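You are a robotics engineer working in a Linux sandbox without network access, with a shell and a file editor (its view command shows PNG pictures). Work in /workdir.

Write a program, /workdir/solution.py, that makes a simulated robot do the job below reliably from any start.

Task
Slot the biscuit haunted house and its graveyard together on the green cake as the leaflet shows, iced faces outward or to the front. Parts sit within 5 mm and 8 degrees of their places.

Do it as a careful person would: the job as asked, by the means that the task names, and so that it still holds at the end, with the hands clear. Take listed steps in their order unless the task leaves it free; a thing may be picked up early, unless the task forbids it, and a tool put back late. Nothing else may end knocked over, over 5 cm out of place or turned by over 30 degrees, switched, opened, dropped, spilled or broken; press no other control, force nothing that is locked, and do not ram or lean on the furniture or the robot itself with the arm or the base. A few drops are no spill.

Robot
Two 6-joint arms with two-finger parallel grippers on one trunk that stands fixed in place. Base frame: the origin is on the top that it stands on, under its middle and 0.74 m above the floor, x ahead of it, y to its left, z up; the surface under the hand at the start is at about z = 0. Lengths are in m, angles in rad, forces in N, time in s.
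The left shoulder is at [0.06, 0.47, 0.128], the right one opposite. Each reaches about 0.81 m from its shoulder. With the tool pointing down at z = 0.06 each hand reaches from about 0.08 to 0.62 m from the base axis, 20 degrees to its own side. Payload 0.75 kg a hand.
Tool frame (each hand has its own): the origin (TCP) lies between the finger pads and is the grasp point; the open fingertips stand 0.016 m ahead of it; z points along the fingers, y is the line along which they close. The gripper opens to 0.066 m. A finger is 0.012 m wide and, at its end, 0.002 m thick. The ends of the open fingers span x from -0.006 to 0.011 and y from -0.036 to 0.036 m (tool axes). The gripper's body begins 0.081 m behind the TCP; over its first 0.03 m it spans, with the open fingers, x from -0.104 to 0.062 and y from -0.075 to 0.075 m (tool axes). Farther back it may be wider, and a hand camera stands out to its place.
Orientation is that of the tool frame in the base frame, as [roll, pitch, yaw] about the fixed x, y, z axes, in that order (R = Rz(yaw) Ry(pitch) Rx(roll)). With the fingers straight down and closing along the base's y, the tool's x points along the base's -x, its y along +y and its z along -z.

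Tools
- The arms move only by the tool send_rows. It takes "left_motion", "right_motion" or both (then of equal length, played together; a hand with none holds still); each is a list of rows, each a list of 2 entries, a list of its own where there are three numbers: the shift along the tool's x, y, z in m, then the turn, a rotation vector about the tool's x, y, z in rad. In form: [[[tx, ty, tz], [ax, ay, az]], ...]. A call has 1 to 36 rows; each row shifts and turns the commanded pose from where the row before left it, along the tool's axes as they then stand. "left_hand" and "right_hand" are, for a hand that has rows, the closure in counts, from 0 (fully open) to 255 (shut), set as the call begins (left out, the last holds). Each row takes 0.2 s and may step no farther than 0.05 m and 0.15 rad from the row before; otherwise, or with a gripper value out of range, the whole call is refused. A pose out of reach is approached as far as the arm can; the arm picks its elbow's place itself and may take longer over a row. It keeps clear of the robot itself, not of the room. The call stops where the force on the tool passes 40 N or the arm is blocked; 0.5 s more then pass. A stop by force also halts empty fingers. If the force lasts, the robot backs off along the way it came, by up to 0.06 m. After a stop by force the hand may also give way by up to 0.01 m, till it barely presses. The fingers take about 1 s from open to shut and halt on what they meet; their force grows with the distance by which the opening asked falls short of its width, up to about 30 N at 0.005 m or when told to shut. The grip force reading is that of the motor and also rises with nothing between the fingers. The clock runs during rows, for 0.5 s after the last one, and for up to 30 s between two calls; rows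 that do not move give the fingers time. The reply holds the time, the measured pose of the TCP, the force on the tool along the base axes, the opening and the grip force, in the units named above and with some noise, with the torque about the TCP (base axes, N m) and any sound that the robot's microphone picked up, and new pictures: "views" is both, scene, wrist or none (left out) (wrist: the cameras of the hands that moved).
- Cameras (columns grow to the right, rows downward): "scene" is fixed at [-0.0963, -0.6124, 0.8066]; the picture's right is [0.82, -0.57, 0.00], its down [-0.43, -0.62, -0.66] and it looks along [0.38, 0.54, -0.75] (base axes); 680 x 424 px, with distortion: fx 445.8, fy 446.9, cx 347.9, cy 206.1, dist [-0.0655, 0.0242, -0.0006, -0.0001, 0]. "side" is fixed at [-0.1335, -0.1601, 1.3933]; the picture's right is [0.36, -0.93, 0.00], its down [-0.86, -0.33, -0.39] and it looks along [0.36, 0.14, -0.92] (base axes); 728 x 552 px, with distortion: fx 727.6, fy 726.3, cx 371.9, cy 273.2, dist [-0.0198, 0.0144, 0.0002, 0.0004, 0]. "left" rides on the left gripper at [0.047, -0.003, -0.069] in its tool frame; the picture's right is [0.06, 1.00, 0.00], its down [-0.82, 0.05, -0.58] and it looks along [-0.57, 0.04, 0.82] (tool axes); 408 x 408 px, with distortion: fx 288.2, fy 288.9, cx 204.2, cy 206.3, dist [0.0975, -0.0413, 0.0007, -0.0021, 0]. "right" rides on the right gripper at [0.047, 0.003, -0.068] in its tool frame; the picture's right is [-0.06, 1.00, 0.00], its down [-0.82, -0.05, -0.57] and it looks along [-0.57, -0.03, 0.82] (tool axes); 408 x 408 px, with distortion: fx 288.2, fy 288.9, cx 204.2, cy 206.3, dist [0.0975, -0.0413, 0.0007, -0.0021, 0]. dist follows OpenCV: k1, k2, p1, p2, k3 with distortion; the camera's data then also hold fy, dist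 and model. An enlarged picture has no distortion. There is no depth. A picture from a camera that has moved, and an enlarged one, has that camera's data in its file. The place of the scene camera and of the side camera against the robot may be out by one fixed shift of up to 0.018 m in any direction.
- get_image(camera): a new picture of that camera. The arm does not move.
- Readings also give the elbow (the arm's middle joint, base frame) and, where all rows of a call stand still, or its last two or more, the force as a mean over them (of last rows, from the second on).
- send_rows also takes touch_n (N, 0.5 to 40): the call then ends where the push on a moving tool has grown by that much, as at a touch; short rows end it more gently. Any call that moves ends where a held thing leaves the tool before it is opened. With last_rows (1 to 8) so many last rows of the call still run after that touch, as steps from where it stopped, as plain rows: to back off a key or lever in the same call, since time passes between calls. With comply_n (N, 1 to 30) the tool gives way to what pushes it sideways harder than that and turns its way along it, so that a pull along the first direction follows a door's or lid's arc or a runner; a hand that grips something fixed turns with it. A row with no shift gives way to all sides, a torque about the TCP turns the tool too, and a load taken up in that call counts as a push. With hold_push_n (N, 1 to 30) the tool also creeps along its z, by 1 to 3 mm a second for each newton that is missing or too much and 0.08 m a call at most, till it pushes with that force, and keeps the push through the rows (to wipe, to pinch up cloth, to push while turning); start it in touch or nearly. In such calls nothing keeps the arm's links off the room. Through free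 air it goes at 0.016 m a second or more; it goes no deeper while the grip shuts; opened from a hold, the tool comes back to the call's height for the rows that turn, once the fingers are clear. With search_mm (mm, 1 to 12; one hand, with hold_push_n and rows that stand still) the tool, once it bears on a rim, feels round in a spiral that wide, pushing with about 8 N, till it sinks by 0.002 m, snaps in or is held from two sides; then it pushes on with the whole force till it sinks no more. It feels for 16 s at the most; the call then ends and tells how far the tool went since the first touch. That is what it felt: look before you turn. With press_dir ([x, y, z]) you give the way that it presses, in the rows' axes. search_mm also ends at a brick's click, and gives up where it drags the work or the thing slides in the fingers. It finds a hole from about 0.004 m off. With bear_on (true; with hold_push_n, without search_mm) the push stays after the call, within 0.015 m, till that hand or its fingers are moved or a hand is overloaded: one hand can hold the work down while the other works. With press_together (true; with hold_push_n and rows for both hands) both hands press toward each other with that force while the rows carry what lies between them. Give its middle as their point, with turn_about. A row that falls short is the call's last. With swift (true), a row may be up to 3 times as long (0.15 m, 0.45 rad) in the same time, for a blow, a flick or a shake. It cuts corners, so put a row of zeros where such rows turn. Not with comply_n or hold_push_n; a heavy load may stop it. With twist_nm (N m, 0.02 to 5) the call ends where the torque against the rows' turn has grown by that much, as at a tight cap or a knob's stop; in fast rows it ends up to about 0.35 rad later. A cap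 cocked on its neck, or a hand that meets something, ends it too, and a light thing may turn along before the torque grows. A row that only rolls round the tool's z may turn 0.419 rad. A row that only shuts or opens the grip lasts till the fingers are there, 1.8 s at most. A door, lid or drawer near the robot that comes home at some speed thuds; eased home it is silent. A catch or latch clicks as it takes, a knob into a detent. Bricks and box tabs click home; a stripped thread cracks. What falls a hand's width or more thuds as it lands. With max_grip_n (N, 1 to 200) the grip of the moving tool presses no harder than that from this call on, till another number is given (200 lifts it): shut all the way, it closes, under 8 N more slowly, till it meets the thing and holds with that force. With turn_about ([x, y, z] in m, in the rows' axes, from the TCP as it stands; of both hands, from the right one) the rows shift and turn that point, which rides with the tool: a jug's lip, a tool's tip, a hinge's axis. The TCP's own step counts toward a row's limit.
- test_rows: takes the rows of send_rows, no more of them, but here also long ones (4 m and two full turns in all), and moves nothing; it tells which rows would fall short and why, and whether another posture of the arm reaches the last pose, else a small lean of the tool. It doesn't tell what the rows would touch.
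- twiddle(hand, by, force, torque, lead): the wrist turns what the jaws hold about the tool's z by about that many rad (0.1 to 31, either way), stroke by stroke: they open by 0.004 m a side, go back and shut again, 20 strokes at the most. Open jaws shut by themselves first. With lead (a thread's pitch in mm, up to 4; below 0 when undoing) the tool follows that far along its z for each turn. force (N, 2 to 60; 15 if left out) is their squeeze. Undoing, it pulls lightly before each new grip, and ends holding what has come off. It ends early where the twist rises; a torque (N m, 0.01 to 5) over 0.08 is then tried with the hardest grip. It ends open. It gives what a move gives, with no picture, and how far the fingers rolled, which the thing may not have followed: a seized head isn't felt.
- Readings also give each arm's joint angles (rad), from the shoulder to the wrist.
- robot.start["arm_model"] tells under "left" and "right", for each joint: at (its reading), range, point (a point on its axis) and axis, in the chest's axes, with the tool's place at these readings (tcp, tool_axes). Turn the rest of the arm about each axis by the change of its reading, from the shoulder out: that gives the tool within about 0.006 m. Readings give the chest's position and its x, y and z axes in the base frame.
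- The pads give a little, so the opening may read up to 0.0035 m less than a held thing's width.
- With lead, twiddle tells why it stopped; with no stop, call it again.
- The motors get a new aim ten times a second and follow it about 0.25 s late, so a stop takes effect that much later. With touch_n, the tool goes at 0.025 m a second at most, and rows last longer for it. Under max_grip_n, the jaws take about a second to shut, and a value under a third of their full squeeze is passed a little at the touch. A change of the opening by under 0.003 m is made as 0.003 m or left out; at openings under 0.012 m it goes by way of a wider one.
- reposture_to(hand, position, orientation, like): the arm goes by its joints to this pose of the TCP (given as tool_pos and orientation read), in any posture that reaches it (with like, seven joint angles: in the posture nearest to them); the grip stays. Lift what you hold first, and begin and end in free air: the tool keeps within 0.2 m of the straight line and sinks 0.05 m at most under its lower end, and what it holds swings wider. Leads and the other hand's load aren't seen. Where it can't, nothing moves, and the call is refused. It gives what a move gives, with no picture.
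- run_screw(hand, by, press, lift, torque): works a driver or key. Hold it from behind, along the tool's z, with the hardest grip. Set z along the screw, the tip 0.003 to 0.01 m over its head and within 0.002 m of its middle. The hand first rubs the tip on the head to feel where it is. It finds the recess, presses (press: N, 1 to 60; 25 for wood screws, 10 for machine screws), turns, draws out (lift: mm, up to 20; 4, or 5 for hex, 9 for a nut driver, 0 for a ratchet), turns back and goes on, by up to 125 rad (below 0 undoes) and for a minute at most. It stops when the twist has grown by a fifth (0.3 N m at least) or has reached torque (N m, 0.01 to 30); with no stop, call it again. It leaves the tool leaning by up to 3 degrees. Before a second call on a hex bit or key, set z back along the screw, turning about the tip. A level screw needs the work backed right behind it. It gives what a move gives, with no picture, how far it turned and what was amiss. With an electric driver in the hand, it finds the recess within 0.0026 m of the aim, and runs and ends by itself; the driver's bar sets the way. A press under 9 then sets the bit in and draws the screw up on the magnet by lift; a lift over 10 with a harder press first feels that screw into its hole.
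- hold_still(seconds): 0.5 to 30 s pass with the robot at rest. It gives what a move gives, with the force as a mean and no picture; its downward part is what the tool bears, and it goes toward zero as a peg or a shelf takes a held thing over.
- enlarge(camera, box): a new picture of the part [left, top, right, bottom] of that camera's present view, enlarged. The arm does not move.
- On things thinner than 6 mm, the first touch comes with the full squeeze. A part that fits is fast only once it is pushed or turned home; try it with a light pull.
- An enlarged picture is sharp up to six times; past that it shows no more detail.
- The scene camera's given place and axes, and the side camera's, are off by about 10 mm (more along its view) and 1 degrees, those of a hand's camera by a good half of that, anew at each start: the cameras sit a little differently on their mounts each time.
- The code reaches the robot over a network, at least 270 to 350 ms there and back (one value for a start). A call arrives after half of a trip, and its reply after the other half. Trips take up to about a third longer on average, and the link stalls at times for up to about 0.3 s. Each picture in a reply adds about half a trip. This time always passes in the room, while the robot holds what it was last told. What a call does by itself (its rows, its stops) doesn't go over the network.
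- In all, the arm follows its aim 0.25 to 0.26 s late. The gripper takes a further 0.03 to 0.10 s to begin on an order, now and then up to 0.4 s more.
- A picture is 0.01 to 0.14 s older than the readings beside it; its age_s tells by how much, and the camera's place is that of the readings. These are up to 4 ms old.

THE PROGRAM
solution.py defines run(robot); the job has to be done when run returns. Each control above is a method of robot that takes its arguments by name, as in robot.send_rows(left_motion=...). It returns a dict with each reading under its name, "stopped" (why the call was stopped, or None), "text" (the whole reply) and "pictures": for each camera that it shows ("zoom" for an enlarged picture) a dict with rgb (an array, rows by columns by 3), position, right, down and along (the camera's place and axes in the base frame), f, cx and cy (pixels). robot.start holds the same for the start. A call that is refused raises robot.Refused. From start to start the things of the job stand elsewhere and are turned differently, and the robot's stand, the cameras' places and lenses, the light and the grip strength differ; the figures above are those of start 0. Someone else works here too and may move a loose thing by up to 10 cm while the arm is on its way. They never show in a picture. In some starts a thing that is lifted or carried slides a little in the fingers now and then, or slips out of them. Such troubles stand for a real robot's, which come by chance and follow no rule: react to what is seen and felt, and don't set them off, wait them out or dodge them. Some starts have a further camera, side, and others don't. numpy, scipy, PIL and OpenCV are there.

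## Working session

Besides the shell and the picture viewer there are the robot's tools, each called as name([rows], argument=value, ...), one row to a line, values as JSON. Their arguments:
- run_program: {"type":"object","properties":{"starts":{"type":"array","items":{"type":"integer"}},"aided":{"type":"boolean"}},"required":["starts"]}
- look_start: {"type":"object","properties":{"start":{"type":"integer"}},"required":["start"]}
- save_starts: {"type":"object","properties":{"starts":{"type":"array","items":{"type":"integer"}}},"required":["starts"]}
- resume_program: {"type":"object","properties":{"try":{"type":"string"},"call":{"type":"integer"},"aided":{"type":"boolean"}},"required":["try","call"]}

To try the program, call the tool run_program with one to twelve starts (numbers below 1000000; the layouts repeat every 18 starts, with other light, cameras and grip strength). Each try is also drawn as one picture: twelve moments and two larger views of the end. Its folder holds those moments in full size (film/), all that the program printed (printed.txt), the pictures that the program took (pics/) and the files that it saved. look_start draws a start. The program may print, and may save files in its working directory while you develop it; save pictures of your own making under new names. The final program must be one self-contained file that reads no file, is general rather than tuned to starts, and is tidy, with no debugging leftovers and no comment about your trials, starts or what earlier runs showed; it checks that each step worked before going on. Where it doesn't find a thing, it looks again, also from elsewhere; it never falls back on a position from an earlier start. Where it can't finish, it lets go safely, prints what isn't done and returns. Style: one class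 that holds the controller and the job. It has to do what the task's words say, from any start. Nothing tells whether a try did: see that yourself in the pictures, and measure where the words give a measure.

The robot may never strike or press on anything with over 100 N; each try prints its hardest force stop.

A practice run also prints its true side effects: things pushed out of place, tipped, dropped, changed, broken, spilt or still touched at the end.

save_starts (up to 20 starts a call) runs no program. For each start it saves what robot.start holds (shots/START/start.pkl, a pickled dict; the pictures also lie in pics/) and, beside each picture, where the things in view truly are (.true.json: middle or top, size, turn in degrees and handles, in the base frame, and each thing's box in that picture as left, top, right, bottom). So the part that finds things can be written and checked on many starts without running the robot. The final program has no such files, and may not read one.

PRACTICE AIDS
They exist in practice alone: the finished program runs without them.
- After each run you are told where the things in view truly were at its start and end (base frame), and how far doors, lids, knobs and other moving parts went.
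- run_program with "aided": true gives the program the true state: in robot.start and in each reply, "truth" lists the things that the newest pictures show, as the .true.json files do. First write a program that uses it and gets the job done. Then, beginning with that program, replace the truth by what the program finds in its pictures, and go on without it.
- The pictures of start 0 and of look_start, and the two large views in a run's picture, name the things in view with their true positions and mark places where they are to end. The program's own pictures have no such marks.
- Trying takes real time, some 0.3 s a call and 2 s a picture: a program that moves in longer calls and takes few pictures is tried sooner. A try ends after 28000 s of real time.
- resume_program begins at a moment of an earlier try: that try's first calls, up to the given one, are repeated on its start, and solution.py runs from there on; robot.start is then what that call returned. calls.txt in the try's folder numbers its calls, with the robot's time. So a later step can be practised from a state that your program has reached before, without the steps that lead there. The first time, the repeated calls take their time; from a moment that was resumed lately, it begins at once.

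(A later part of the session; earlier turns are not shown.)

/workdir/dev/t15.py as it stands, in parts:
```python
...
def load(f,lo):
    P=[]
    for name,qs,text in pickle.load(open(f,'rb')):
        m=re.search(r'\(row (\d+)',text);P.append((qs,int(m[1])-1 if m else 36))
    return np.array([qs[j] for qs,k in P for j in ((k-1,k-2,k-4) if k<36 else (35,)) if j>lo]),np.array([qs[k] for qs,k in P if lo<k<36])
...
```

run_program(starts=[540001,558002,576009,594011,612013,630017,648014,666015,684010,702005,720016,738007])

```text
start 540001: the program ran to its end; ended at 2443 s after 1137 calls; force stops 0; side effects: none; picture: runs/077_start540001/film.png
truly, at the start (base frame, m): gingerbread house front middle [0.426, 0.37, 0.078], turned -98.0 degrees; gingerbread side wall middle [0.287, 0.453, 0.047], turned -98.0 degrees; gingerbread side wall middle [0.269, 0.331, 0.047], turned -98.0 degrees; split tree biscuit middle [0.361, 0.44, 0.057], turned -98.0 degrees; pointed tree biscuit middle [0.344, 0.322, 0.055], turned -98.0 degrees; ghost biscuit middle [0.196, 0.311, 0.041], turned -98.0 degrees; gravestone biscuit middle [0.223, 0.497, 0.035], turned -98.0 degrees; gravestone biscuit middle [0.214, 0.436, 0.035], turned -98.0 degrees; gravestone biscuit middle [0.205, 0.374, 0.035], turned -98.0 degrees; plain gingerbread gable middle [0.515, -0.307, 0.078], turned -91.0 degrees; bat biscuit middle [0.35, -0.305, 0.041], turned -91.0 degrees; roof biscuit middle [0.405, -0.306, 0.053], turned -91.0 degrees; roof biscuit middle [0.46, -0.306, 0.053], turned -91.0 degrees; sugar pumpkin middle [0.179, -0.164, 0.023], turned -27.0 degrees; fence biscuit middle [0.295, -0.22, 0.032], turned -91.0 degrees; fence biscuit middle [0.295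, -0.313, 0.032], turned -91.0 degrees
truly, at the end (base frame, m): gingerbread house front middle [0.33, 0.095, 0.078], turned -90.0 degrees; gingerbread side wall middle [0.38, 0.047, 0.047], turned 0.0 degrees; gingerbread side wall middle [0.38, 0.143, 0.047], turned -180.0 degrees; split tree biscuit middle [0.392, -0.05, 0.057], turned -90.0 degrees; pointed tree biscuit middle [0.392, -0.051, 0.071], turned 0.0 degrees; ghost biscuit middle [0.288, 0.15, 0.041], turned -89.0 degrees; gravestone biscuit middle [0.258, -0.045, 0.035], turned -89.0 degrees; gravestone biscuit middle [0.31, -0.012, 0.035], turned -90.0 degrees; gravestone biscuit middle [0.31, -0.072, 0.035], turned -90.0 degrees; plain gingerbread gable middle [0.43, 0.095, 0.078], turned -90.0 degrees; bat biscuit middle [0.38, 0.095, 0.161], turned 0.0 degrees; roof biscuit middle [0.38, 0.056, 0.116], turned 0.0 degrees; roof biscuit middle [0.379, 0.135, 0.116], turned 180.0 degrees; sugar pumpkin middle [0.286, 0.046, 0.029], turned -45.0 degrees; fence biscuit middle [0.246, 0.158, 0.032], turned -90.0 degrees; fence biscuit middle [0.246, 0.032, 0.032], turned -90.0 degrees
gravestone: it does not go in
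The house and its graveyard are built.

start 558002: the program ran to its end; ended at 2578 s after 1097 calls; force stops 0; side effects: none; picture: runs/077_start558002/film.png
truly, at the start (base frame, m): gingerbread house front middle [0.415, 0.509, 0.078], turned -95.0 degrees; gingerbread side wall middle [0.271, 0.585, 0.047], turned -95.0 degrees; gingerbread side wall middle [0.26, 0.461, 0.047], turned -95.0 degrees; split tree biscuit middle [0.346, 0.576, 0.057], turned -95.0 degrees; pointed tree biscuit middle [0.335, 0.457, 0.055], turned -95.0 degrees; ghost biscuit middle [0.188, 0.438, 0.041], turned -95.0 degrees; gravestone biscuit middle [0.205, 0.625, 0.035], turned -95.0 degrees; gravestone biscuit middle [0.199, 0.563, 0.035], turned -95.0 degrees; gravestone biscuit middle [0.194, 0.501, 0.035], turned -95.0 degrees; plain gingerbread gable middle [0.341, -0.196, 0.078], turned -87.0 degrees; bat biscuit middle [0.176, -0.204, 0.041], turned -87.0 degrees; roof biscuit middle [0.231, -0.201, 0.053], turned -87.0 degrees; roof biscuit middle [0.286, -0.199, 0.053], turned -87.0 degrees; sugar pumpkin middle [0.552, -0.148, 0.023], turned 56.0 degrees; fence biscuit middle [0.118, -0.121, 0.032], turned -87.0 degrees; fence biscuit middle [0.122, -0.214, 0.032], turned -87.0 degrees
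truly, at the end (base frame, m): gingerbread house front middle [0.279, 0.195, 0.078], turned -90.0 degrees; gingerbread side wall middle [0.33, 0.147, 0.047], turned 0.0 degrees; gingerbread side wall middle [0.33, 0.243, 0.047], turned -180.0 degrees; split tree biscuit middle [0.342, 0.05, 0.057], turned -90.0 degrees; pointed tree biscuit middle [0.342, 0.05, 0.071], turned 180.0 degrees; ghost biscuit middle [0.238, 0.25, 0.041], turned -90.0 degrees; gravestone biscuit middle [0.26, 0.088, 0.035], turned -90.0 degrees; gravestone biscuit middle [0.26, 0.028, 0.035], turned -90.0 degrees; gravestone biscuit middle [0.208, 0.055, 0.035], turned -90.0 degrees; plain gingerbread gable middle [0.38, 0.195, 0.078], turned -90.0 degrees; bat biscuit middle [0.33, 0.195, 0.161], turned 0.0 degrees; roof biscuit middle [0.33, 0.155, 0.116], turned 0.0 degrees; roof biscuit middle [0.329, 0.234, 0.116], turned -180.0 degrees; sugar pumpkin middle [0.236, 0.144, 0.029], turned 40.0 degrees; fence biscuit middle [0.196, 0.258, 0.032], turned -89.0 degrees; fence biscuit middle [0.195, 0.132, 0.032], turned -90.0 degrees
pumpkin: it has shifted in the fingers
fence: it does not go in
The house and its graveyard are built.

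start 576009: the program ran to its end; ended at 2703 s after 1267 calls; force stops 0; side effects: none; picture: runs/077_start576009/film.png
truly, at the start (base frame, m): gingerbread house front middle [0.449, 0.362, 0.078], turned -92.0 degrees; gingerbread side wall middle [0.3, 0.428, 0.047], turned -92.0 degrees; gingerbread side wall middle [0.297, 0.305, 0.047], turned -92.0 degrees; split tree biscuit middle [0.375, 0.424, 0.057], turned -92.0 degrees; pointed tree biscuit middle [0.372, 0.304, 0.055], turned -92.0 degrees; ghost biscuit middle [0.226, 0.276, 0.041], turned -92.0 degrees; gravestone biscuit middle [0.231, 0.464, 0.035], turned -92.0 degrees; gravestone biscuit middle [0.23, 0.402, 0.035], turned -92.0 degrees; gravestone biscuit middle [0.228, 0.34, 0.035], turned -92.0 degrees; plain gingerbread gable middle [0.402, -0.39, 0.078], turned -112.0 degrees; bat biscuit middle [0.249, -0.328, 0.041], turned -112.0 degrees; roof biscuit middle [0.3, -0.349, 0.053], turned -112.0 degrees; roof biscuit middle [0.351, -0.37, 0.053], turned -112.0 degrees; sugar pumpkin middle [0.164, -0.022, 0.023], turned -71.0 degrees; fence biscuit middle [0.23, -0.229, 0.032], turned -112.0 degrees; fence biscuit middle [0.195, -0.315, 0.032], turned -112.0 degrees
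truly, at the end (base frame, m): gingerbread house front middle [0.33, 0.045, 0.078], turned -90.0 degrees; gingerbread side wall middle [0.38, -0.003, 0.047], turned 0.0 degrees; gingerbread side wall middle [0.38, 0.093, 0.047], turned -180.0 degrees; split tree biscuit middle [0.392, -0.1, 0.057], turned -89.0 degrees; pointed tree biscuit middle [0.392, -0.099, 0.071], turned 1.0 degrees; ghost biscuit middle [0.288, 0.1, 0.041], turned -90.0 degrees; gravestone biscuit middle [0.31, -0.122, 0.035], turned -90.0 degrees; gravestone biscuit middle [0.258, -0.095, 0.035], turned -90.0 degrees; gravestone biscuit middle [0.31, -0.062, 0.035], turned -90.0 degrees; plain gingerbread gable middle [0.43, 0.045, 0.078], turned -90.0 degrees; bat biscuit middle [0.38, 0.045, 0.161], turned 0.0 degrees; roof biscuit middle [0.379, 0.084, 0.116], turned -180.0 degrees; roof biscuit middle [0.379, 0.006, 0.116], turned 0.0 degrees; sugar pumpkin middle [0.286, -0.005, 0.029], turned 171.0 degrees; fence biscuit middle [0.246, 0.108, 0.032], turned -90.0 degrees; fence biscuit middle [0.246, -0.018, 0.032], turned -90.0 degrees
side wall: it does not go in
fence: it does not go in
The house and its graveyard are built.

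start 594011: the program ran to its end; ended at 2612 s after 1186 calls; force stops 0; side effects: hh fence0 is still touched; picture: runs/077_start594011/film.png
truly, at the start (base frame, m): gingerbread house front middle [0.44, 0.385, 0.078], turned -88.0 degrees; gingerbread side wall middle [0.288, 0.441, 0.047], turned -88.0 degrees; gingerbread side wall middle [0.293, 0.317, 0.047], turned -88.0 degrees; split tree biscuit middle [0.363, 0.442, 0.057], turned -88.0 degrees; pointed tree biscuit middle [0.368, 0.322, 0.055], turned -88.0 degrees; ghost biscuit middle [0.224, 0.284, 0.041], turned -88.0 degrees; gravestone biscuit middle [0.217, 0.472, 0.035], turned -88.0 degrees; gravestone biscuit middle [0.219, 0.41, 0.035], turned -88.0 degrees; gravestone biscuit middle [0.222, 0.348, 0.035], turned -88.0 degrees; plain gingerbread gable middle [0.443, -0.261, 0.078], turned -93.0 degrees; bat biscuit middle [0.278, -0.254, 0.041], turned -93.0 degrees; roof biscuit middle [0.333, -0.256, 0.053], turned -93.0 degrees; roof biscuit middle [0.388, -0.259, 0.053], turned -93.0 degrees; sugar pumpkin middle [0.081, -0.192, 0.023], turned -121.0 degrees; fence biscuit middle [0.227, -0.167, 0.032], turned -93.0 degrees; fence biscuit middle [0.222, -0.26, 0.032], turned -93.0 degrees
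truly, at the end (base frame, m): gingerbread house front middle [0.33, 0.095, 0.078], turned -90.0 degrees; gingerbread side wall middle [0.38, 0.143, 0.047], turned -180.0 degrees; gingerbread side wall middle [0.38, 0.047, 0.047], turned 0.0 degrees; split tree biscuit middle [0.392, -0.05, 0.057], turned -91.0 degrees; pointed tree biscuit middle [0.392, -0.05, 0.071], turned -1.0 degrees; ghost biscuit middle [0.288, 0.15, 0.041], turned -89.0 degrees; gravestone biscuit middle [0.31, -0.012, 0.035], turned -90.0 degrees; gravestone biscuit middle [0.258, -0.045, 0.035], turned -90.0 degrees; gravestone biscuit middle [0.31, -0.072, 0.035], turned -90.0 degrees; plain gingerbread gable middle [0.43, 0.095, 0.078], turned -90.0 degrees; bat biscuit middle [0.38, 0.095, 0.161], turned 0.0 degrees; roof biscuit middle [0.38, 0.056, 0.116], turned 0.0 degrees; roof biscuit middle [0.379, 0.134, 0.116], turned -180.0 degrees; sugar pumpkin middle [0.286, 0.045, 0.029], turned 39.0 degrees; fence biscuit middle [0.228, -0.168, 0.09], turned -93.0 degrees; fence biscuit middle [0.223, -0.26, 0.032], turned -93.0 degrees
side wall: it does not go in
split tree: it does not go in
split tree: it has shifted in the fingers
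fence: the right arm has no free way
clearing the left hand: the right arm has no free way
clearing the right hand: the right arm has no free way
Not in place: fence, fence

start 612013: the program ran to its end; ended at 2671 s after 1217 calls; force stops 0; side effects: none; picture: runs/077_start612013/film.png
truly, at the start (base frame, m): gingerbread house front middle [0.435, 0.523, 0.078], turned -83.0 degrees; gingerbread side wall middle [0.278, 0.566, 0.047], turned -83.0 degrees; gingerbread side wall middle [0.294, 0.443, 0.047], turned -83.0 degrees; split tree biscuit middle [0.353, 0.573, 0.057], turned -83.0 degrees; pointed tree biscuit middle [0.368, 0.454, 0.055], turned -83.0 degrees; ghost biscuit middle [0.228, 0.405, 0.041], turned -83.0 degrees; gravestone biscuit middle [0.205, 0.591, 0.035], turned -83.0 degrees; gravestone biscuit middle [0.212, 0.53, 0.035], turned -83.0 degrees; gravestone biscuit middle [0.22, 0.468, 0.035], turned -83.0 degrees; plain gingerbread gable middle [0.45, -0.17, 0.078], turned -90.0 degrees; bat biscuit middle [0.285, -0.17, 0.041], turned -90.0 degrees; roof biscuit middle [0.34, -0.17, 0.053], turned -90.0 degrees; roof biscuit middle [0.395, -0.17, 0.053], turned -90.0 degrees; sugar pumpkin middle [0.332, -0.349, 0.023], turned -36.0 degrees; fence biscuit middle [0.23, -0.085, 0.032], turned -90.0 degrees; fence biscuit middle [0.23, -0.178, 0.032], turned -90.0 degrees
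truly, at the end (base frame, m): gingerbread house front middle [0.33, 0.195, 0.078], turned -90.0 degrees; gingerbread side wall middle [0.38, 0.243, 0.047], turned 180.0 degrees; gingerbread side wall middle [0.38, 0.147, 0.047], turned 0.0 degrees; split tree biscuit middle [0.392, 0.05, 0.057], turned -90.0 degrees; pointed tree biscuit middle [0.392, 0.051, 0.071], turned 0.0 degrees; ghost biscuit middle [0.288, 0.25, 0.041], turned -89.0 degrees; gravestone biscuit middle [0.31, 0.028, 0.035], turned -90.0 degrees; gravestone biscuit middle [0.31, 0.088, 0.035], turned -90.0 degrees; gravestone biscuit middle [0.258, 0.055, 0.035], turned -90.0 degrees; plain gingerbread gable middle [0.43, 0.195, 0.078], turned -90.0 degrees; bat biscuit middle [0.38, 0.195, 0.161], turned 0.0 degrees; roof biscuit middle [0.379, 0.234, 0.116], turned -180.0 degrees; roof biscuit middle [0.379, 0.155, 0.116], turned 0.0 degrees; sugar pumpkin middle [0.286, 0.145, 0.029], turned 62.0 degrees; fence biscuit middle [0.246, 0.258, 0.032], turned -90.0 degrees; fence biscuit middle [0.246, 0.132, 0.032], turned -90.0 degrees
fence: it does not go in
The house and its graveyard are built.

start 630017: the program ran to its end; ended at 2979 s after 1274 calls; force stops 0; side effects: none; picture: runs/077_start630017/film.png
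truly, at the start (base frame, m): gingerbread house front middle [0.47, 0.365, 0.078], turned -87.0 degrees; gingerbread side wall middle [0.317, 0.42, 0.047], turned -87.0 degrees; gingerbread side wall middle [0.323, 0.296, 0.047], turned -87.0 degrees; split tree biscuit middle [0.392, 0.421, 0.057], turned -87.0 degrees; pointed tree biscuit middle [0.398, 0.301, 0.055], turned -87.0 degrees; ghost biscuit middle [0.255, 0.262, 0.041], turned -87.0 degrees; gravestone biscuit middle [0.245, 0.45, 0.035], turned -87.0 degrees; gravestone biscuit middle [0.249, 0.388, 0.035], turned -87.0 degrees; gravestone biscuit middle [0.252, 0.326, 0.035], turned -87.0 degrees; plain gingerbread gable middle [0.437, -0.376, 0.078], turned -95.0 degrees; bat biscuit middle [0.272, -0.361, 0.041], turned -95.0 degrees; roof biscuit middle [0.327, -0.366, 0.053], turned -95.0 degrees; roof biscuit middle [0.382, -0.371, 0.053], turned -95.0 degrees; sugar pumpkin middle [0.133, -0.326, 0.023], turned 157.0 degrees; fence biscuit middle [0.225, -0.272, 0.032], turned -95.0 degrees; fence biscuit middle [0.217, -0.364, 0.032], turned -95.0 degrees
truly, at the end (base frame, m): gingerbread house front middle [0.28, 0.045, 0.078], turned -90.0 degrees; gingerbread side wall middle [0.33, 0.093, 0.047], turned -180.0 degrees; gingerbread side wall middle [0.33, -0.003, 0.047], turned 0.0 degrees; split tree biscuit middle [0.342, -0.1, 0.057], turned -90.0 degrees; pointed tree biscuit middle [0.342, -0.099, 0.071], turned -179.0 degrees; ghost biscuit middle [0.238, 0.1, 0.041], turned -89.0 degrees; gravestone biscuit middle [0.26, -0.062, 0.035], turned -91.0 degrees; gravestone biscuit middle [0.208, -0.095, 0.035], turned -92.0 degrees; gravestone biscuit middle [0.26, -0.122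, 0.035], turned -90.0 degrees; plain gingerbread gable middle [0.38, 0.045, 0.078], turned -90.0 degrees; bat biscuit middle [0.33, 0.045, 0.161], turned 0.0 degrees; roof biscuit middle [0.329, 0.084, 0.116], turned 180.0 degrees; roof biscuit middle [0.329, 0.006, 0.116], turned 0.0 degrees; sugar pumpkin middle [0.236, -0.004, 0.029], turned -125.0 degrees; fence biscuit middle [0.196, -0.018, 0.032], turned -91.0 degrees; fence biscuit middle [0.196, 0.108, 0.032], turned -90.0 degrees
roof: the left arm has no free way
fence: it does not go in
The house and its graveyard are built.

start 648014: the program ran to its end; ended at 2571 s after 1127 calls; force stops 0; side effects: none; picture: runs/077_start648014/film.png
truly, at the start (base frame, m): gingerbread house front middle [0.424, 0.461, 0.078], turned -89.0 degrees; gingerbread side wall middle [0.273, 0.521, 0.047], turned -89.0 degrees; gingerbread side wall middle [0.275, 0.397, 0.047], turned -89.0 degrees; split tree biscuit middle [0.348, 0.52, 0.057], turned -89.0 degrees; pointed tree biscuit middle [0.35, 0.4, 0.055], turned -89.0 degrees; ghost biscuit middle [0.205, 0.366, 0.041], turned -89.0 degrees; gravestone biscuit middle [0.203, 0.554, 0.035], turned -89.0 degrees; gravestone biscuit middle [0.203, 0.492, 0.035], turned -89.0 degrees; gravestone biscuit middle [0.204, 0.43, 0.035], turned -89.0 degrees; plain gingerbread gable middle [0.388, -0.229, 0.078], turned -91.0 degrees; bat biscuit middle [0.223, -0.226, 0.041], turned -91.0 degrees; roof biscuit middle [0.278, -0.227, 0.053], turned -91.0 degrees; roof biscuit middle [0.333, -0.228, 0.053], turned -91.0 degrees; sugar pumpkin middle [0.553, -0.242, 0.023], turned -162.0 degrees; fence biscuit middle [0.17, -0.139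, 0.032], turned -91.0 degrees; fence biscuit middle [0.168, -0.232, 0.032], turned -91.0 degrees
truly, at the end (base frame, m): gingerbread house front middle [0.28, 0.145, 0.078], turned -90.0 degrees; gingerbread side wall middle [0.33, 0.193, 0.047], turned 180.0 degrees; gingerbread side wall middle [0.33, 0.097, 0.047], turned 0.0 degrees; split tree biscuit middle [0.342, 0.0, 0.057], turned -90.0 degrees; pointed tree biscuit middle [0.343, 0.0, 0.071], turned 0.0 degrees; ghost biscuit middle [0.238, 0.2, 0.041], turned -90.0 degrees; gravestone biscuit middle [0.26, -0.022, 0.035], turned -90.0 degrees; gravestone biscuit middle [0.208, 0.005, 0.035], turned -90.0 degrees; gravestone biscuit middle [0.26, 0.038, 0.035], turned -90.0 degrees; plain gingerbread gable middle [0.38, 0.145, 0.078], turned -90.0 degrees; bat biscuit middle [0.33, 0.145, 0.161], turned 0.0 degrees; roof biscuit middle [0.329, 0.106, 0.116], turned 0.0 degrees; roof biscuit middle [0.33, 0.184, 0.116], turned -180.0 degrees; sugar pumpkin middle [0.236, 0.095, 0.029], turned 151.0 degrees; fence biscuit middle [0.196, 0.208, 0.032], turned -90.0 degrees; fence biscuit middle [0.196, 0.082, 0.032], turned -90.0 degrees
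side wall: it does not go in
fence: it does not go in
The house and its graveyard are built.

start 666015: the program ran to its end; ended at 2322 s after 1075 calls; force stops 0; side effects: none; picture: runs/077_start666015/film.png
truly, at the start (base frame, m): gingerbread house front middle [0.407, 0.485, 0.078], turned -87.0 degrees; gingerbread side wall middle [0.254, 0.54, 0.047], turned -87.0 degrees; gingerbread side wall middle [0.26, 0.416, 0.047], turned -87.0 degrees; split tree biscuit middle [0.329, 0.541, 0.057], turned -87.0 degrees; pointed tree biscuit middle [0.335, 0.422, 0.055], turned -87.0 degrees; ghost biscuit middle [0.192, 0.382, 0.041], turned -87.0 degrees; gravestone biscuit middle [0.182, 0.57, 0.035], turned -87.0 degrees; gravestone biscuit middle [0.186, 0.508, 0.035], turned -87.0 degrees; gravestone biscuit middle [0.189, 0.446, 0.035], turned -87.0 degrees; plain gingerbread gable middle [0.462, -0.208, 0.078], turned -92.0 degrees; bat biscuit middle [0.298, -0.202, 0.041], turned -92.0 degrees; roof biscuit middle [0.352, -0.204, 0.053], turned -92.0 degrees; roof biscuit middle [0.407, -0.206, 0.053], turned -92.0 degrees; sugar pumpkin middle [0.069, -0.161, 0.023], turned 105.0 degrees; fence biscuit middle [0.246, -0.114, 0.032], turned -92.0 degrees; fence biscuit middle [0.242, -0.207, 0.032], turned -92.0 degrees
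truly, at the end (base frame, m): gingerbread house front middle [0.33, 0.195, 0.078], turned -90.0 degrees; gingerbread side wall middle [0.38, 0.243, 0.047], turned -180.0 degrees; gingerbread side wall middle [0.38, 0.147, 0.047], turned 0.0 degrees; split tree biscuit middle [0.392, 0.05, 0.057], turned -90.0 degrees; pointed tree biscuit middle [0.392, 0.05, 0.071], turned 0.0 degrees; ghost biscuit middle [0.288, 0.25, 0.041], turned -89.0 degrees; gravestone biscuit middle [0.31, 0.028, 0.035], turned -91.0 degrees; gravestone biscuit middle [0.31, 0.088, 0.035], turned -90.0 degrees; gravestone biscuit middle [0.258, 0.055, 0.035], turned -89.0 degrees; plain gingerbread gable middle [0.43, 0.195, 0.078], turned -90.0 degrees; bat biscuit middle [0.38, 0.194, 0.161], turned 0.0 degrees; roof biscuit middle [0.379, 0.156, 0.116], turned 0.0 degrees; roof biscuit middle [0.379, 0.234, 0.116], turned -180.0 degrees; sugar pumpkin middle [0.286, 0.144, 0.029], turned -171.0 degrees; fence biscuit middle [0.246, 0.258, 0.032], turned -90.0 degrees; fence biscuit middle [0.246, 0.132, 0.032], turned -91.0 degrees
side wall: it does not go in
The house and its graveyard are built.

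start 684010: the program ran to its end; ended at 2471 s after 1110 calls; force stops 0; side effects: none; picture: runs/077_start684010/film.png
truly, at the start (base frame, m): gingerbread house front middle [0.43, 0.385, 0.078], turned -81.0 degrees; gingerbread side wall middle [0.272, 0.422, 0.047], turned -81.0 degrees; gingerbread side wall middle [0.291, 0.3, 0.047], turned -81.0 degrees; split tree biscuit middle [0.346, 0.432, 0.057], turned -81.0 degrees; pointed tree biscuit middle [0.365, 0.314, 0.055], turned -81.0 degrees; ghost biscuit middle [0.227, 0.259, 0.041], turned -81.0 degrees; gravestone biscuit middle [0.197, 0.445, 0.035], turned -81.0 degrees; gravestone biscuit middle [0.207, 0.384, 0.035], turned -81.0 degrees; gravestone biscuit middle [0.217, 0.322, 0.035], turned -81.0 degrees; plain gingerbread gable middle [0.474, -0.35, 0.078], turned -87.0 degrees; bat biscuit middle [0.309, -0.359, 0.041], turned -87.0 degrees; roof biscuit middle [0.364, -0.356, 0.053], turned -87.0 degrees; roof biscuit middle [0.419, -0.353, 0.053], turned -87.0 degrees; sugar pumpkin middle [0.097, -0.108, 0.023], turned -31.0 degrees; fence biscuit middle [0.25, -0.277, 0.032], turned -87.0 degrees; fence biscuit middle [0.255, -0.37, 0.032], turned -87.0 degrees
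truly, at the end (base frame, m): gingerbread house front middle [0.28, 0.045, 0.078], turned -90.0 degrees; gingerbread side wall middle [0.33, 0.093, 0.047], turned -180.0 degrees; gingerbread side wall middle [0.33, -0.003, 0.047], turned 0.0 degrees; split tree biscuit middle [0.342, -0.1, 0.057], turned -90.0 degrees; pointed tree biscuit middle [0.343, -0.1, 0.071], turned 180.0 degrees; ghost biscuit middle [0.238, 0.1, 0.041], turned -89.0 degrees; gravestone biscuit middle [0.26, -0.062, 0.035], turned -89.0 degrees; gravestone biscuit middle [0.26, -0.122, 0.035], turned -89.0 degrees; gravestone biscuit middle [0.208, -0.095, 0.035], turned -89.0 degrees; plain gingerbread gable middle [0.38, 0.045, 0.078], turned -90.0 degrees; bat biscuit middle [0.329, 0.046, 0.161], turned -1.0 degrees; roof biscuit middle [0.329, 0.006, 0.116], turned 0.0 degrees; roof biscuit middle [0.329, 0.085, 0.116], turned 180.0 degrees; sugar pumpkin middle [0.236, -0.005, 0.029], turned -64.0 degrees; fence biscuit middle [0.196, -0.018, 0.032], turned -90.0 degrees; fence biscuit middle [0.196, 0.108, 0.032], turned -90.0 degrees
house front: it does not go in
bat: it has slipped out of the fingers
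The house and its graveyard are built.

start 702005: the program ran to its end; ended at 2488 s after 1115 calls; force stops 0; side effects: none; picture: runs/077_start702005/film.png
truly, at the start (base frame, m): gingerbread house front middle [0.469, 0.375, 0.078], turned -86.0 degrees; gingerbread side wall middle [0.315, 0.426, 0.047], turned -86.0 degrees; gingerbread side wall middle [0.324, 0.303, 0.047], turned -86.0 degrees; split tree biscuit middle [0.39, 0.43, 0.057], turned -86.0 degrees; pointed tree biscuit middle [0.399, 0.31, 0.055], turned -86.0 degrees; ghost biscuit middle [0.257, 0.268, 0.041], turned -86.0 degrees; gravestone biscuit middle [0.243, 0.455, 0.035], turned -86.0 degrees; gravestone biscuit middle [0.247, 0.393, 0.035], turned -86.0 degrees; gravestone biscuit middle [0.252, 0.332, 0.035], turned -86.0 degrees; plain gingerbread gable middle [0.431, -0.323, 0.078], turned -87.0 degrees; bat biscuit middle [0.266, -0.332, 0.041], turned -87.0 degrees; roof biscuit middle [0.321, -0.329, 0.053], turned -87.0 degrees; roof biscuit middle [0.376, -0.326, 0.053], turned -87.0 degrees; sugar pumpkin middle [0.562, -0.306, 0.023], turned 15.0 degrees; fence biscuit middle [0.206, -0.25, 0.032], turned -87.0 degrees; fence biscuit middle [0.211, -0.343, 0.032], turned -87.0 degrees
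truly, at the end (base frame, m): gingerbread house front middle [0.33, 0.045, 0.078], turned -90.0 degrees; gingerbread side wall middle [0.38, 0.093, 0.047], turned -180.0 degrees; gingerbread side wall middle [0.38, -0.003, 0.047], turned 0.0 degrees; split tree biscuit middle [0.392, -0.1, 0.057], turned -90.0 degrees; pointed tree biscuit middle [0.392, -0.1, 0.071], turned 0.0 degrees; ghost biscuit middle [0.288, 0.1, 0.041], turned -89.0 degrees; gravestone biscuit middle [0.31, -0.062, 0.035], turned -90.0 degrees; gravestone biscuit middle [0.258, -0.095, 0.035], turned -90.0 degrees; gravestone biscuit middle [0.31, -0.122, 0.035], turned -91.0 degrees; plain gingerbread gable middle [0.43, 0.045, 0.078], turned -90.0 degrees; bat biscuit middle [0.38, 0.045, 0.161], turned 180.0 degrees; roof biscuit middle [0.379, 0.084, 0.116], turned 180.0 degrees; roof biscuit middle [0.38, 0.006, 0.116], turned 0.0 degrees; sugar pumpkin middle [0.286, -0.005, 0.029], turned -47.0 degrees; fence biscuit middle [0.246, 0.108, 0.032], turned -90.0 degrees; fence biscuit middle [0.246, -0.018, 0.032], turned -90.0 degrees
side wall: it does not go in
The house and its graveyard are built.

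start 720016: the program ran to its end; ended at 2403 s after 1107 calls; force stops 0; side effects: none; picture: runs/077_start720016/film.png
truly, at the start (base frame, m): gingerbread house front middle [0.433, 0.496, 0.078], turned -92.0 degrees; gingerbread side wall middle [0.286, 0.565, 0.047], turned -92.0 degrees; gingerbread side wall middle [0.281, 0.441, 0.047], turned -92.0 degrees; split tree biscuit middle [0.361, 0.56, 0.057], turned -92.0 degrees; pointed tree biscuit middle [0.356, 0.44, 0.055], turned -92.0 degrees; ghost biscuit middle [0.209, 0.414, 0.041], turned -92.0 degrees; gravestone biscuit middle [0.218, 0.602, 0.035], turned -92.0 degrees; gravestone biscuit middle [0.215, 0.54, 0.035], turned -92.0 degrees; gravestone biscuit middle [0.212, 0.478, 0.035], turned -92.0 degrees; plain gingerbread gable middle [0.431, -0.166, 0.078], turned -93.0 degrees; bat biscuit middle [0.266, -0.159, 0.041], turned -93.0 degrees; roof biscuit middle [0.321, -0.161, 0.053], turned -93.0 degrees; roof biscuit middle [0.376, -0.164, 0.053], turned -93.0 degrees; sugar pumpkin middle [0.319, -0.308, 0.012], turned 38.0 degrees; fence biscuit middle [0.215, -0.071, 0.032], turned -93.0 degrees; fence biscuit middle [0.211, -0.164, 0.032], turned -93.0 degrees
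truly, at the end (base frame, m): gingerbread house front middle [0.33, 0.195, 0.078], turned -90.0 degrees; gingerbread side wall middle [0.38, 0.147, 0.047], turned 0.0 degrees; gingerbread side wall middle [0.38, 0.243, 0.047], turned 180.0 degrees; split tree biscuit middle [0.392, 0.05, 0.057], turned -90.0 degrees; pointed tree biscuit middle [0.392, 0.05, 0.071], turned -180.0 degrees; ghost biscuit middle [0.288, 0.25, 0.041], turned -90.0 degrees; gravestone biscuit middle [0.31, 0.088, 0.035], turned -90.0 degrees; gravestone biscuit middle [0.258, 0.055, 0.035], turned -90.0 degrees; gravestone biscuit middle [0.31, 0.028, 0.035], turned -90.0 degrees; plain gingerbread gable middle [0.43, 0.195, 0.078], turned -90.0 degrees; bat biscuit middle [0.38, 0.194, 0.161], turned 0.0 degrees; roof biscuit middle [0.379, 0.155, 0.116], turned 0.0 degrees; roof biscuit middle [0.379, 0.234, 0.116], turned -180.0 degrees; sugar pumpkin middle [0.286, 0.146, 0.029], turned 161.0 degrees; fence biscuit middle [0.246, 0.258, 0.032], turned -90.0 degrees; fence biscuit middle [0.246, 0.132, 0.032], turned -90.0 degrees
side wall: it does not go in
The house and its graveyard are built.

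start 738007: the program ran to its end; ended at 2681 s after 1207 calls; force stops 0; side effects: none; picture: runs/077_start738007/film.png
truly, at the start (base frame, m): gingerbread house front middle [0.427, 0.371, 0.078], turned -84.0 degrees; gingerbread side wall middle [0.272, 0.417, 0.047], turned -84.0 degrees; gingerbread side wall middle [0.284, 0.294, 0.047], turned -84.0 degrees; split tree biscuit middle [0.346, 0.423, 0.057], turned -84.0 degrees; pointed tree biscuit middle [0.358, 0.303, 0.055], turned -84.0 degrees; ghost biscuit middle [0.217, 0.257, 0.041], turned -84.0 degrees; gravestone biscuit middle [0.198, 0.444, 0.035], turned -84.0 degrees; gravestone biscuit middle [0.205, 0.382, 0.035], turned -84.0 degrees; gravestone biscuit middle [0.211, 0.321, 0.035], turned -84.0 degrees; plain gingerbread gable middle [0.516, -0.356, 0.078], turned -91.0 degrees; bat biscuit middle [0.351, -0.353, 0.041], turned -91.0 degrees; roof biscuit middle [0.406, -0.354, 0.053], turned -91.0 degrees; roof biscuit middle [0.461, -0.355, 0.053], turned -91.0 degrees; sugar pumpkin middle [0.052, -0.099, 0.023], turned 41.0 degrees; fence biscuit middle [0.297, -0.267, 0.032], turned -91.0 degrees; fence biscuit middle [0.295, -0.36, 0.032], turned -91.0 degrees
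truly, at the end (base frame, m): gingerbread house front middle [0.33, 0.045, 0.078], turned -90.0 degrees; gingerbread side wall middle [0.38, -0.003, 0.047], turned 0.0 degrees; gingerbread side wall middle [0.38, 0.093, 0.047], turned -180.0 degrees; split tree biscuit middle [0.392, -0.1, 0.057], turned -89.0 degrees; pointed tree biscuit middle [0.392, -0.1, 0.071], turned -180.0 degrees; ghost biscuit middle [0.288, 0.1, 0.041], turned -90.0 degrees; gravestone biscuit middle [0.31, -0.062, 0.035], turned -89.0 degrees; gravestone biscuit middle [0.31, -0.122, 0.035], turned -91.0 degrees; gravestone biscuit middle [0.258, -0.095, 0.035], turned -90.0 degrees; plain gingerbread gable middle [0.43, 0.045, 0.078], turned -90.0 degrees; bat biscuit middle [0.38, 0.045, 0.161], turned 0.0 degrees; roof biscuit middle [0.381, 0.084, 0.116], turned -180.0 degrees; roof biscuit middle [0.379, 0.005, 0.116], turned 0.0 degrees; sugar pumpkin middle [0.286, -0.005, 0.029], turned -137.0 degrees; fence biscuit middle [0.246, -0.018, 0.032], turned -90.0 degrees; fence biscuit middle [0.246, 0.108, 0.032], turned -90.0 degrees
side wall: it does not go in
fence: it does not go in
The house and its graveyard are built.
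```

View /workdir/runs/077_start594011/film.png

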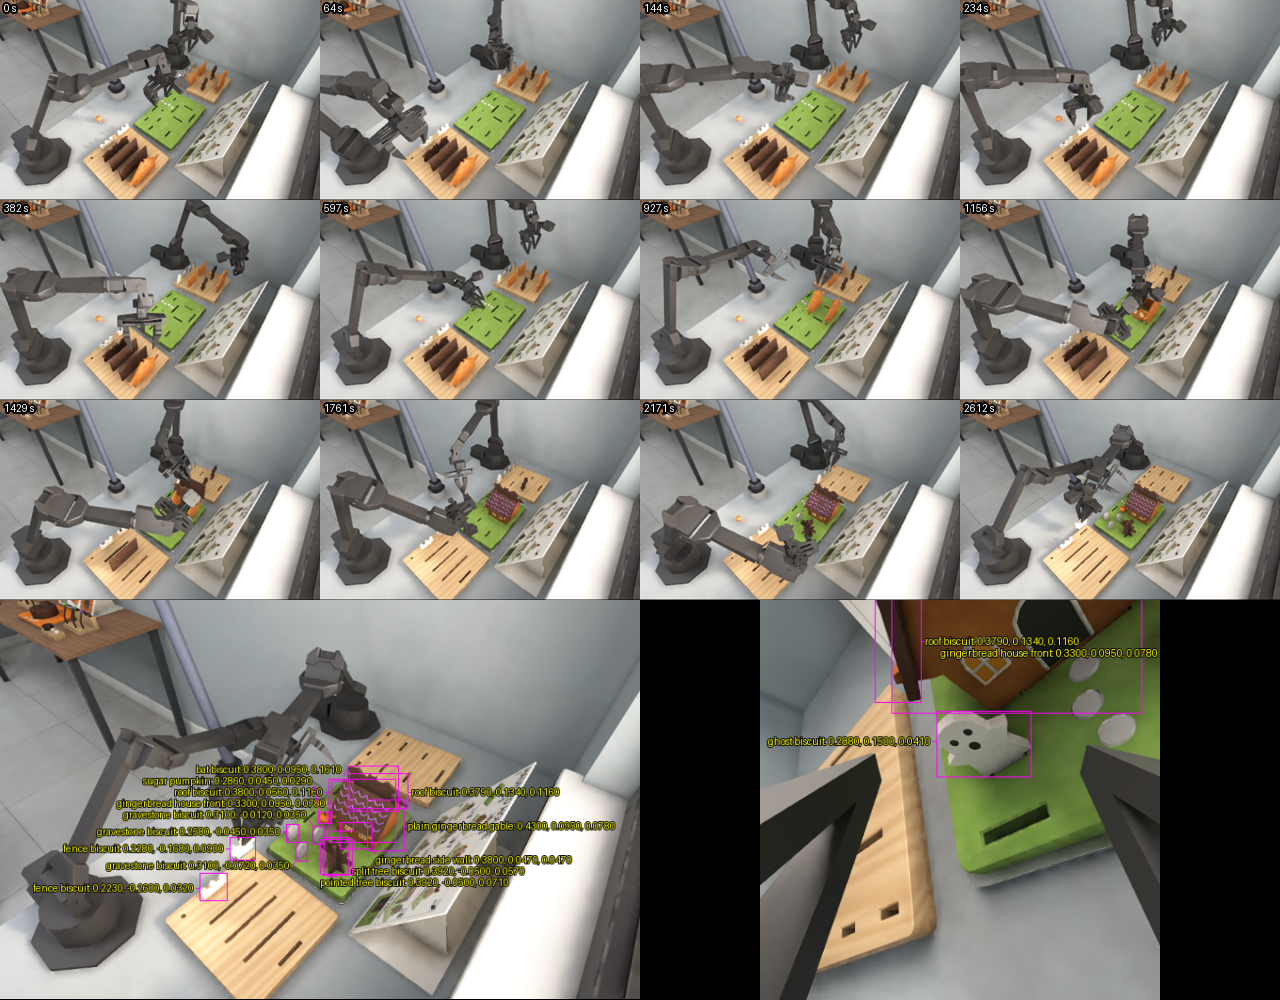

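```bash
cd /workdir/runs/077_start594011; tail -45 calls.txt | tr '\n' ';'; echo; ls pics | grep png | tail -8; cd /workdir/dev; sed -n '197,330p' src/m_motion.py
```

```text
1142 2522.1 s send_rows;1143 2522.8 s test_rows;1144 2527.3 s send_rows;1145 2529.2 s send_rows;1146 2529.6 s enlarge;1147 2530.2 s test_rows;1148 2538.3 s send_rows;1149 2542.6 s send_rows;1150 2542.9 s enlarge;1151 2545.0 s send_rows;1152 2545.3 s test_rows;1153 2549.0 s send_rows;1154 2549.4 s enlarge;1155 2551.3 s send_rows;1156 2553.0 s send_rows;1157 2554.6 s send_rows;1158 2557.0 s send_rows;1159 2557.3 s enlarge;1160 2559.8 s send_rows;1161 2561.5 s send_rows;1162 2561.9 s enlarge;1163 2563.3 s send_rows;1164 2565.6 s send_rows;1165 2566.0 s enlarge;1166 2570.2 s send_rows;1167 2571.9 s send_rows;1168 2573.6 s send_rows;1169 2575.1 s send_rows;1170 2576.7 s send_rows;1171 2579.2 s test_rows;1172 2587.2 s send_rows;1173 2591.7 s send_rows;1174 2592.1 s get_image;1175 2594.1 s send_rows;1176 2594.5 s test_rows;1177 2597.2 s send_rows;1178 2598.9 s send_rows;1179 2600.6 s send_rows;1180 2602.3 s send_rows;1181 2603.6 s send_rows;1182 2604.9 s send_rows;1183 2606.1 s send_rows;1184 2606.5 s test_rows;1185 2609.5 s send_rows;1186 2611.8 s send_rows;
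947_zoom.png
951_zoom.png
954_zoom.png
957_zoom.png
961_zoom.png
974_left.png
990_zoom.png
995_zoom.png
    def base_room(self, arm, q, balls):
        """How far the hand is from the arm's base, which the robot guards by the joints' readings.
        Round a posture that it has declined, the room counts as smaller."""
        postures = np.vstack([q] + arm.barred)
        hand = moved_balls(frames(postures)[2], balls)
        turret = moved_balls(spin(Z, -postures[:, 0]) @ frames(postures)[2], balls)
        room, declined = np.split(np.minimum(room_of(hand, PEDESTAL), room_of(turret, TURRET)), [len(q)])
        likeness = np.exp(-(length((q[:, None] - postures[len(q):]) * JOINT_TRAVEL) / 0.04) ** 2)
        return room - (likeness * (np.maximum(declined, 0) + 1 * MM)).max(axis=1, initial=0)

    def room(self, arm, q, solids, gap=None):
        """For a stack of joint readings, how far the arm is from the solids and from itself.
        Without a gap, the hand is as it is now, with its load."""
        upper, fore, tool = self.frames(arm, q)
        load = [moved_balls(invert(arm.grip), arm.load.shape.balls)] if gap is None and arm.load else []
        gap = arm.gap if gap is None else gap
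        balls, guarded = [np.vstack([hand(gap)] + load) for hand in (hand_balls, guard_balls)]
        links = np.hstack([moved_balls(upper, UPPER_BALLS), moved_balls(fore, FOREARM_BALLS)])
        return np.min([
            room_of(moved_balls(tool, balls), solids, 0.02), room_of(links, solids, 0.02),
            room_of(moved_balls(invert(upper) @ tool, balls), [(b, HERE) for b in UPPER_BLOCKS], 0.02),
            room_of(moved_balls(invert(fore) @ tool, JUTTING_BALLS), [(FOREARM_BLOCKS[1], HERE)], 0.02) + 5 * MM,
            self.base_room(arm, q, guarded) + 2 * MM], axis=0)

    def strain(self, arm, stages, cost, gap, solids, least=2 * MM):
        """Adds to the costs of some choices what the postures and the tight spots of their tool
        poses cost, stage by stage; infinite where one is out of reach or too near something."""
        cost, q = np.array(cost, float), np.zeros((len(stages), len(cost), 6))
        spare, room = np.full((2, len(cost)), 1.0)
        left = np.flatnonzero(np.isfinite(cost))
        for k, poses in enumerate(stages):
            q[k, left] = self.joints(arm, poses[left])
            spare[left] = np.minimum(spare[left], spare_travel(q[k, left]))
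            left = left[(spare[left] > 0.03 * (least > 0)) & (abs(q[k, left] - q[0, left]).max(axis=1) < 1.2)]
        for k in range(len(stages)):
            room[left] = np.minimum(room[left], self.room(arm, q[k, left], solids, gap))
            left = left[room[left] > least]
        total = np.full(len(cost), np.inf)
        total[left] = (cost + short_of(spare, 0.4, 0.25) + short_of(room, least + 7 * MM, 3 * MM))[left]
        return total

    def route(self, arm, goal, margin, steady):
        """Corners of a free way to some joint angles, or None. Next to its ends the way may be
        as tight as they are. On a steady way the load does not swing."""
        solids = self.surroundings() + self.loaded_body(self.other(arm))
        nodes = np.array([arm.joints, goal])
        tight = self.room(arm, nodes, solids) - 1.5 * MM
        steady = steady and arm.load is not None and arm.load.shape.area > 0.003

        def turning(q):
            return swing(arm.load.shape, self.tool(arm, q) @ invert(arm.grip), arm.grip)

        def free(q):
            away = length((q[:, None] - nodes[:2]) * JOINT_TRAVEL)
            clear = self.room(arm, q, solids) > np.minimum((tight + 0.12 * away).min(axis=1), margin)
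            return clear & (turning(q) < max(turning(nodes[:2]).max(), 1) + 0.3) if steady else clear

        known = {}
        for spread in (0, 0.03, 0.06, 0.1, 0.15, 0.2):
            if spread:
                share = np.clip(self.random.uniform(-0.3, 1.3, (250, 1)), 0, 1)
                wrist = self.random.normal(0, 2 * spread, (250, 6)) * (0, 0, 0, 1, 1, 1)
                q = arm.joints + share * (goal - arm.joints) + wrist
                tools = shifted(self.tool(arm, q), self.random.normal(spread * Z, 0.7 * spread, (250, 3)))
                if steady:
                    T = tools @ invert(arm.grip)
                    tools = pose(T[:, :3, 3], about(Z, yaw_of(T) + 90 * DEG)) @ UPRIGHT @ arm.grip
                q = self.joints(arm, tools)
                q = q[spare_travel(q) > 0.05]
                nodes = np.vstack([nodes, q[free(q)][:16]])
            ways = length((nodes[:, None] - nodes) * JOINT_TRAVEL)
            while True:
                costs = ways + 0.03
                for pair, is_free in known.items():
                    costs[pair] *= is_free
                totals, before = dijkstra(costs, indices=0, return_predecessors=True)
                if not np.isfinite(totals[1]):
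                    break
                corners = [1]
                while corners[0]:
                    corners.insert(0, before[corners[0]])
                for a, b in zip(corners, corners[1:]):
                    if (a, b) not in known:
                        known[a, b] = free(np.linspace(nodes[a], nodes[b], 3 + int(ways[a, b] / 0.008))).all()
                    if not known[a, b]:
                        break
                else:
                    return nodes[corners]
        return None

    def travel(self, arm, goal, make_room=True):
        """Moves to joint angles by a free way; the other arm makes room if it has to."""
        other = self.other(arm)
        crowded = make_room and self.room(arm, goal[None], self.loaded_body(other))[0] < 12 * MM
        corners = None if crowded else self.route(arm, goal, 14 * MM, True)
        if corners is None and make_room:
            self.park(other)
            corners = self.route(arm, goal, 14 * MM, True)
        if corners is None:
            corners = self.route(arm, goal, 6 * MM, False)
        if corners is None:
            raise RuntimeError(f"the {arm.name} arm has no free way")
        self.note("travel", arm.name, (self.tool(arm, corners[1:])[:, :3, 3] * 1e3).round().astype(int).tolist())
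        path = []
        for start, end in zip(corners, corners[1:]):
            count = 2 + int(1.8 * max(length((end - start) * JOINT_TRAVEL) / 0.04, abs(end - start).max() / 0.14))
            path += [start + (end - start) * t for t in eased(count)]
        self.follow(arm, path)

    def park(self, arm):
        """Takes the arm to its own side, clear of the work."""
        height = 0.33 if arm.load else 0.26
        T = pose((0.35, arm.side * 0.36, height), about(Y, 165 * DEG))
        if apart(T, self.tool(arm))[0] > 0.02:
            self.travel(arm, self.joints(arm, T), make_room=False)
```

```bash
cd /workdir/dev; cat t53.py | head -40; sed -n 8,78p src/m_motion.py; grep -n "self.park\|self.travel" src/*.py | cut -c1-150; cd /workdir/runs/077_start594011/pics; ls | tail -12; for f in 961_zoom 974_left 990_zoom 995_zoom; do python -c "
import json;d=json.load(open('$f.json'));print('$f',{k:d[k] for k in ('position','along') if k in d})"; done; ls | sort -n | tail -6
```

```text
from sim import *
for s in (2,):
    b=world(s)
    for arm in b.arms:
        arm.joints=b.joints(arm,pose((0.35, arm.side*0.36, .26), about(Y,165*DEG)))
    for pl in LEAFLET:
        part=b.choose(pl); p=b.best_plan(part,pl); print(s,pl.kind,round(p.cost,1),p.arm.name,p.meeting is not None)
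        part.place,part.rack,part.pose=pl,None,b.goals(pl)[0]
    """Controls both arms and builds the house. A step that fails raises RuntimeError."""

    def __init__(self, robot):
        self.robot, self.troubles = robot, (RuntimeError, ValueError, robot.Refused)
        self.random = np.random.default_rng(0)
        self.arms = self.left, self.right = [self.new_arm(name) for name in ("left", "right")]
        self.cake, self.scene, self.sightings = None, None, []
        self.racks, self.drawn, self.told = {}, set(), set()
        self.parts = [Record(kind=kind, shape=SHAPES[kind], rack=side, seat=standing(x, y, 6), pose=None, place=None)
                      for side, seats in SEATS.items() for kind, x, y in seats]
        self.parts.append(Record(kind="pumpkin", shape=SHAPES["pumpkin"], rack=None, pose=None, place=None))

    def tell(self, news):
        if news not in self.told:
            self.told.add(news)
            print(news)

    # ------------------------------------------------------------ arms: state

    def new_arm(self, name):
        """An arm's state. Its errors are the joints' offsets, the camera's and the base's;
        its grip is the tool's pose in the frame of the part that it holds, its load. Barred are
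        the postures that the robot has declined."""
        start = self.robot.start
        shoulder = np.add(start["chest position"], start["arm_model"][name]["point"][1])
        side = np.sign(shoulder[1])
        arm = Record(name=name, side=side, shoulder=shoulder, errors=np.zeros(17), load=None, grip=None,
                     way_back=None, barred=[],
                     signs=np.array([-side, 1, 1, -side, 1, -side]), lens=make_view(start["pictures"][name]))
        self.read(arm, start)
        arm.aim = arm.joints + give(arm.joints)[0]
        arm.mount = invert(shifted(chain(arm.joints)[0], shoulder)) @ arm.lens.pose
        return arm

    def read(self, arm, reply):
        """Takes the joint angles from a reply, sharpened by the finer reading of the tool."""
        q = np.delete(reply[arm.name + "_joint angles"], 2) * arm.signs
        T = shifted(chain(q)[0], arm.shoulder)
        R = Rotation.from_euler("xyz", reply[arm.name + "_orientation"]).as_matrix()
        miss = np.r_[reply[arm.name + "_tool_pos"] - T[:3, 3], turn_vector(R @ T[:3, :3].T)]
        J, weight = jacobian(q), np.repeat([50.0, 0.4], 3)
        arm.joints = q + np.linalg.solve(J.T @ (weight[:, None] * J) + np.eye(6), J.T @ (weight * miss))
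        arm.gap, arm.squeeze = reply[arm.name + "_finger_gap"], reply[arm.name + "_grasp_force"]

    def other(self, arm):
        return self.right if arm is self.left else self.left

    def base(self, arm):
        return pose(arm.shoulder) @ twist(np.r_[arm.errors[12:], 0])

    def frames(self, arm, q):
        """Where the upper arm, the forearm and the tool truly are at these joint readings."""
        return [self.base(arm) @ F for F in frames(q + arm.errors[:6])]

    def tool(self, arm, q=None):
        return self.frames(arm, arm.joints if q is None else q)[2]

    def mount(self, arm):
        return arm.mount @ twist(arm.errors[6:12])

    def joints(self, arm, T):
        """The joint readings at which the tool is truly at this pose."""
        return joints_for(invert(self.base(arm)) @ T) - arm.errors[:6]

    def holder(self, part):
        return next((arm for arm in self.arms if arm.load is part), None)

    def where(self, part):
        arm = self.holder(part)
        return self.tool(arm) @ invert(arm.grip) if arm else part.pose

src/m_motion.py:293:            self.park(other)
src/m_motion.py:311:            self.travel(arm, self.joints(arm, T), make_room=False)
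src/n_look.py:62:        self.travel(arm, q, make_room=not self.other(arm).load)
src/n_look.py:205:            self.park(arm)
src/n_look.py:212:                self.travel(arm, tried[-1])
src/n_look.py:220:            self.park(arm)
src/n_look.py:234:        self.park(arm)
src/q_steps.py:109:        self.travel(arm, self.joints(arm, drawn_back(part.pose @ grip, way_out(part.shape, grip))))
src/q_steps.py:136:        self.travel(giver, self.joints(giver, meeting @ giver.grip))
src/q_steps.py:144:        self.travel(taker, self.joints(taker, drawn_back(goal, way_out(part.shape, grip))), make_room=False)
src/q_steps.py:234:        self.travel(arm, self.joints(arm, self.above(arm, place, goal, place.clear) @ arm.grip))
src/q_steps.py:267:            self.park(self.other(arm))
src/q_steps.py:295:        self.travel(arm, self.joints(arm, stages[1][cost.argmin()]))
src/q_steps.py:310:        self.travel(arm, self.joints(arm, stages[0][cost.argmin()]))
src/q_steps.py:427:                self.park(arm)
954_zoom.json
954_zoom.png
957_zoom.json
957_zoom.png
961_zoom.json
961_zoom.png
974_left.json
974_left.png
990_zoom.json
990_zoom.png
995_zoom.json
995_zoom.png
961_zoom {'position': [0.4096, -0.2574, 0.2341], 'along': [0.0489, 0.8666, -0.4965]}
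974_left {'position': [0.2062, 0.5195, 0.1649], 'along': [0.1097, -0.5837, -0.8045]}
990_zoom {'position': [0.1198, -0.0025, 0.1594], 'along': [0.9683, -0.2361, -0.0818]}
995_zoom {'position': [0.4879, -0.2168, 0.1216], 'along': [-0.7487, 0.6625, 0.0271]}
1228_zoom.json
1228_zoom.png
1231_zoom.json
1231_zoom.png
1240_left.json
1240_left.png
```

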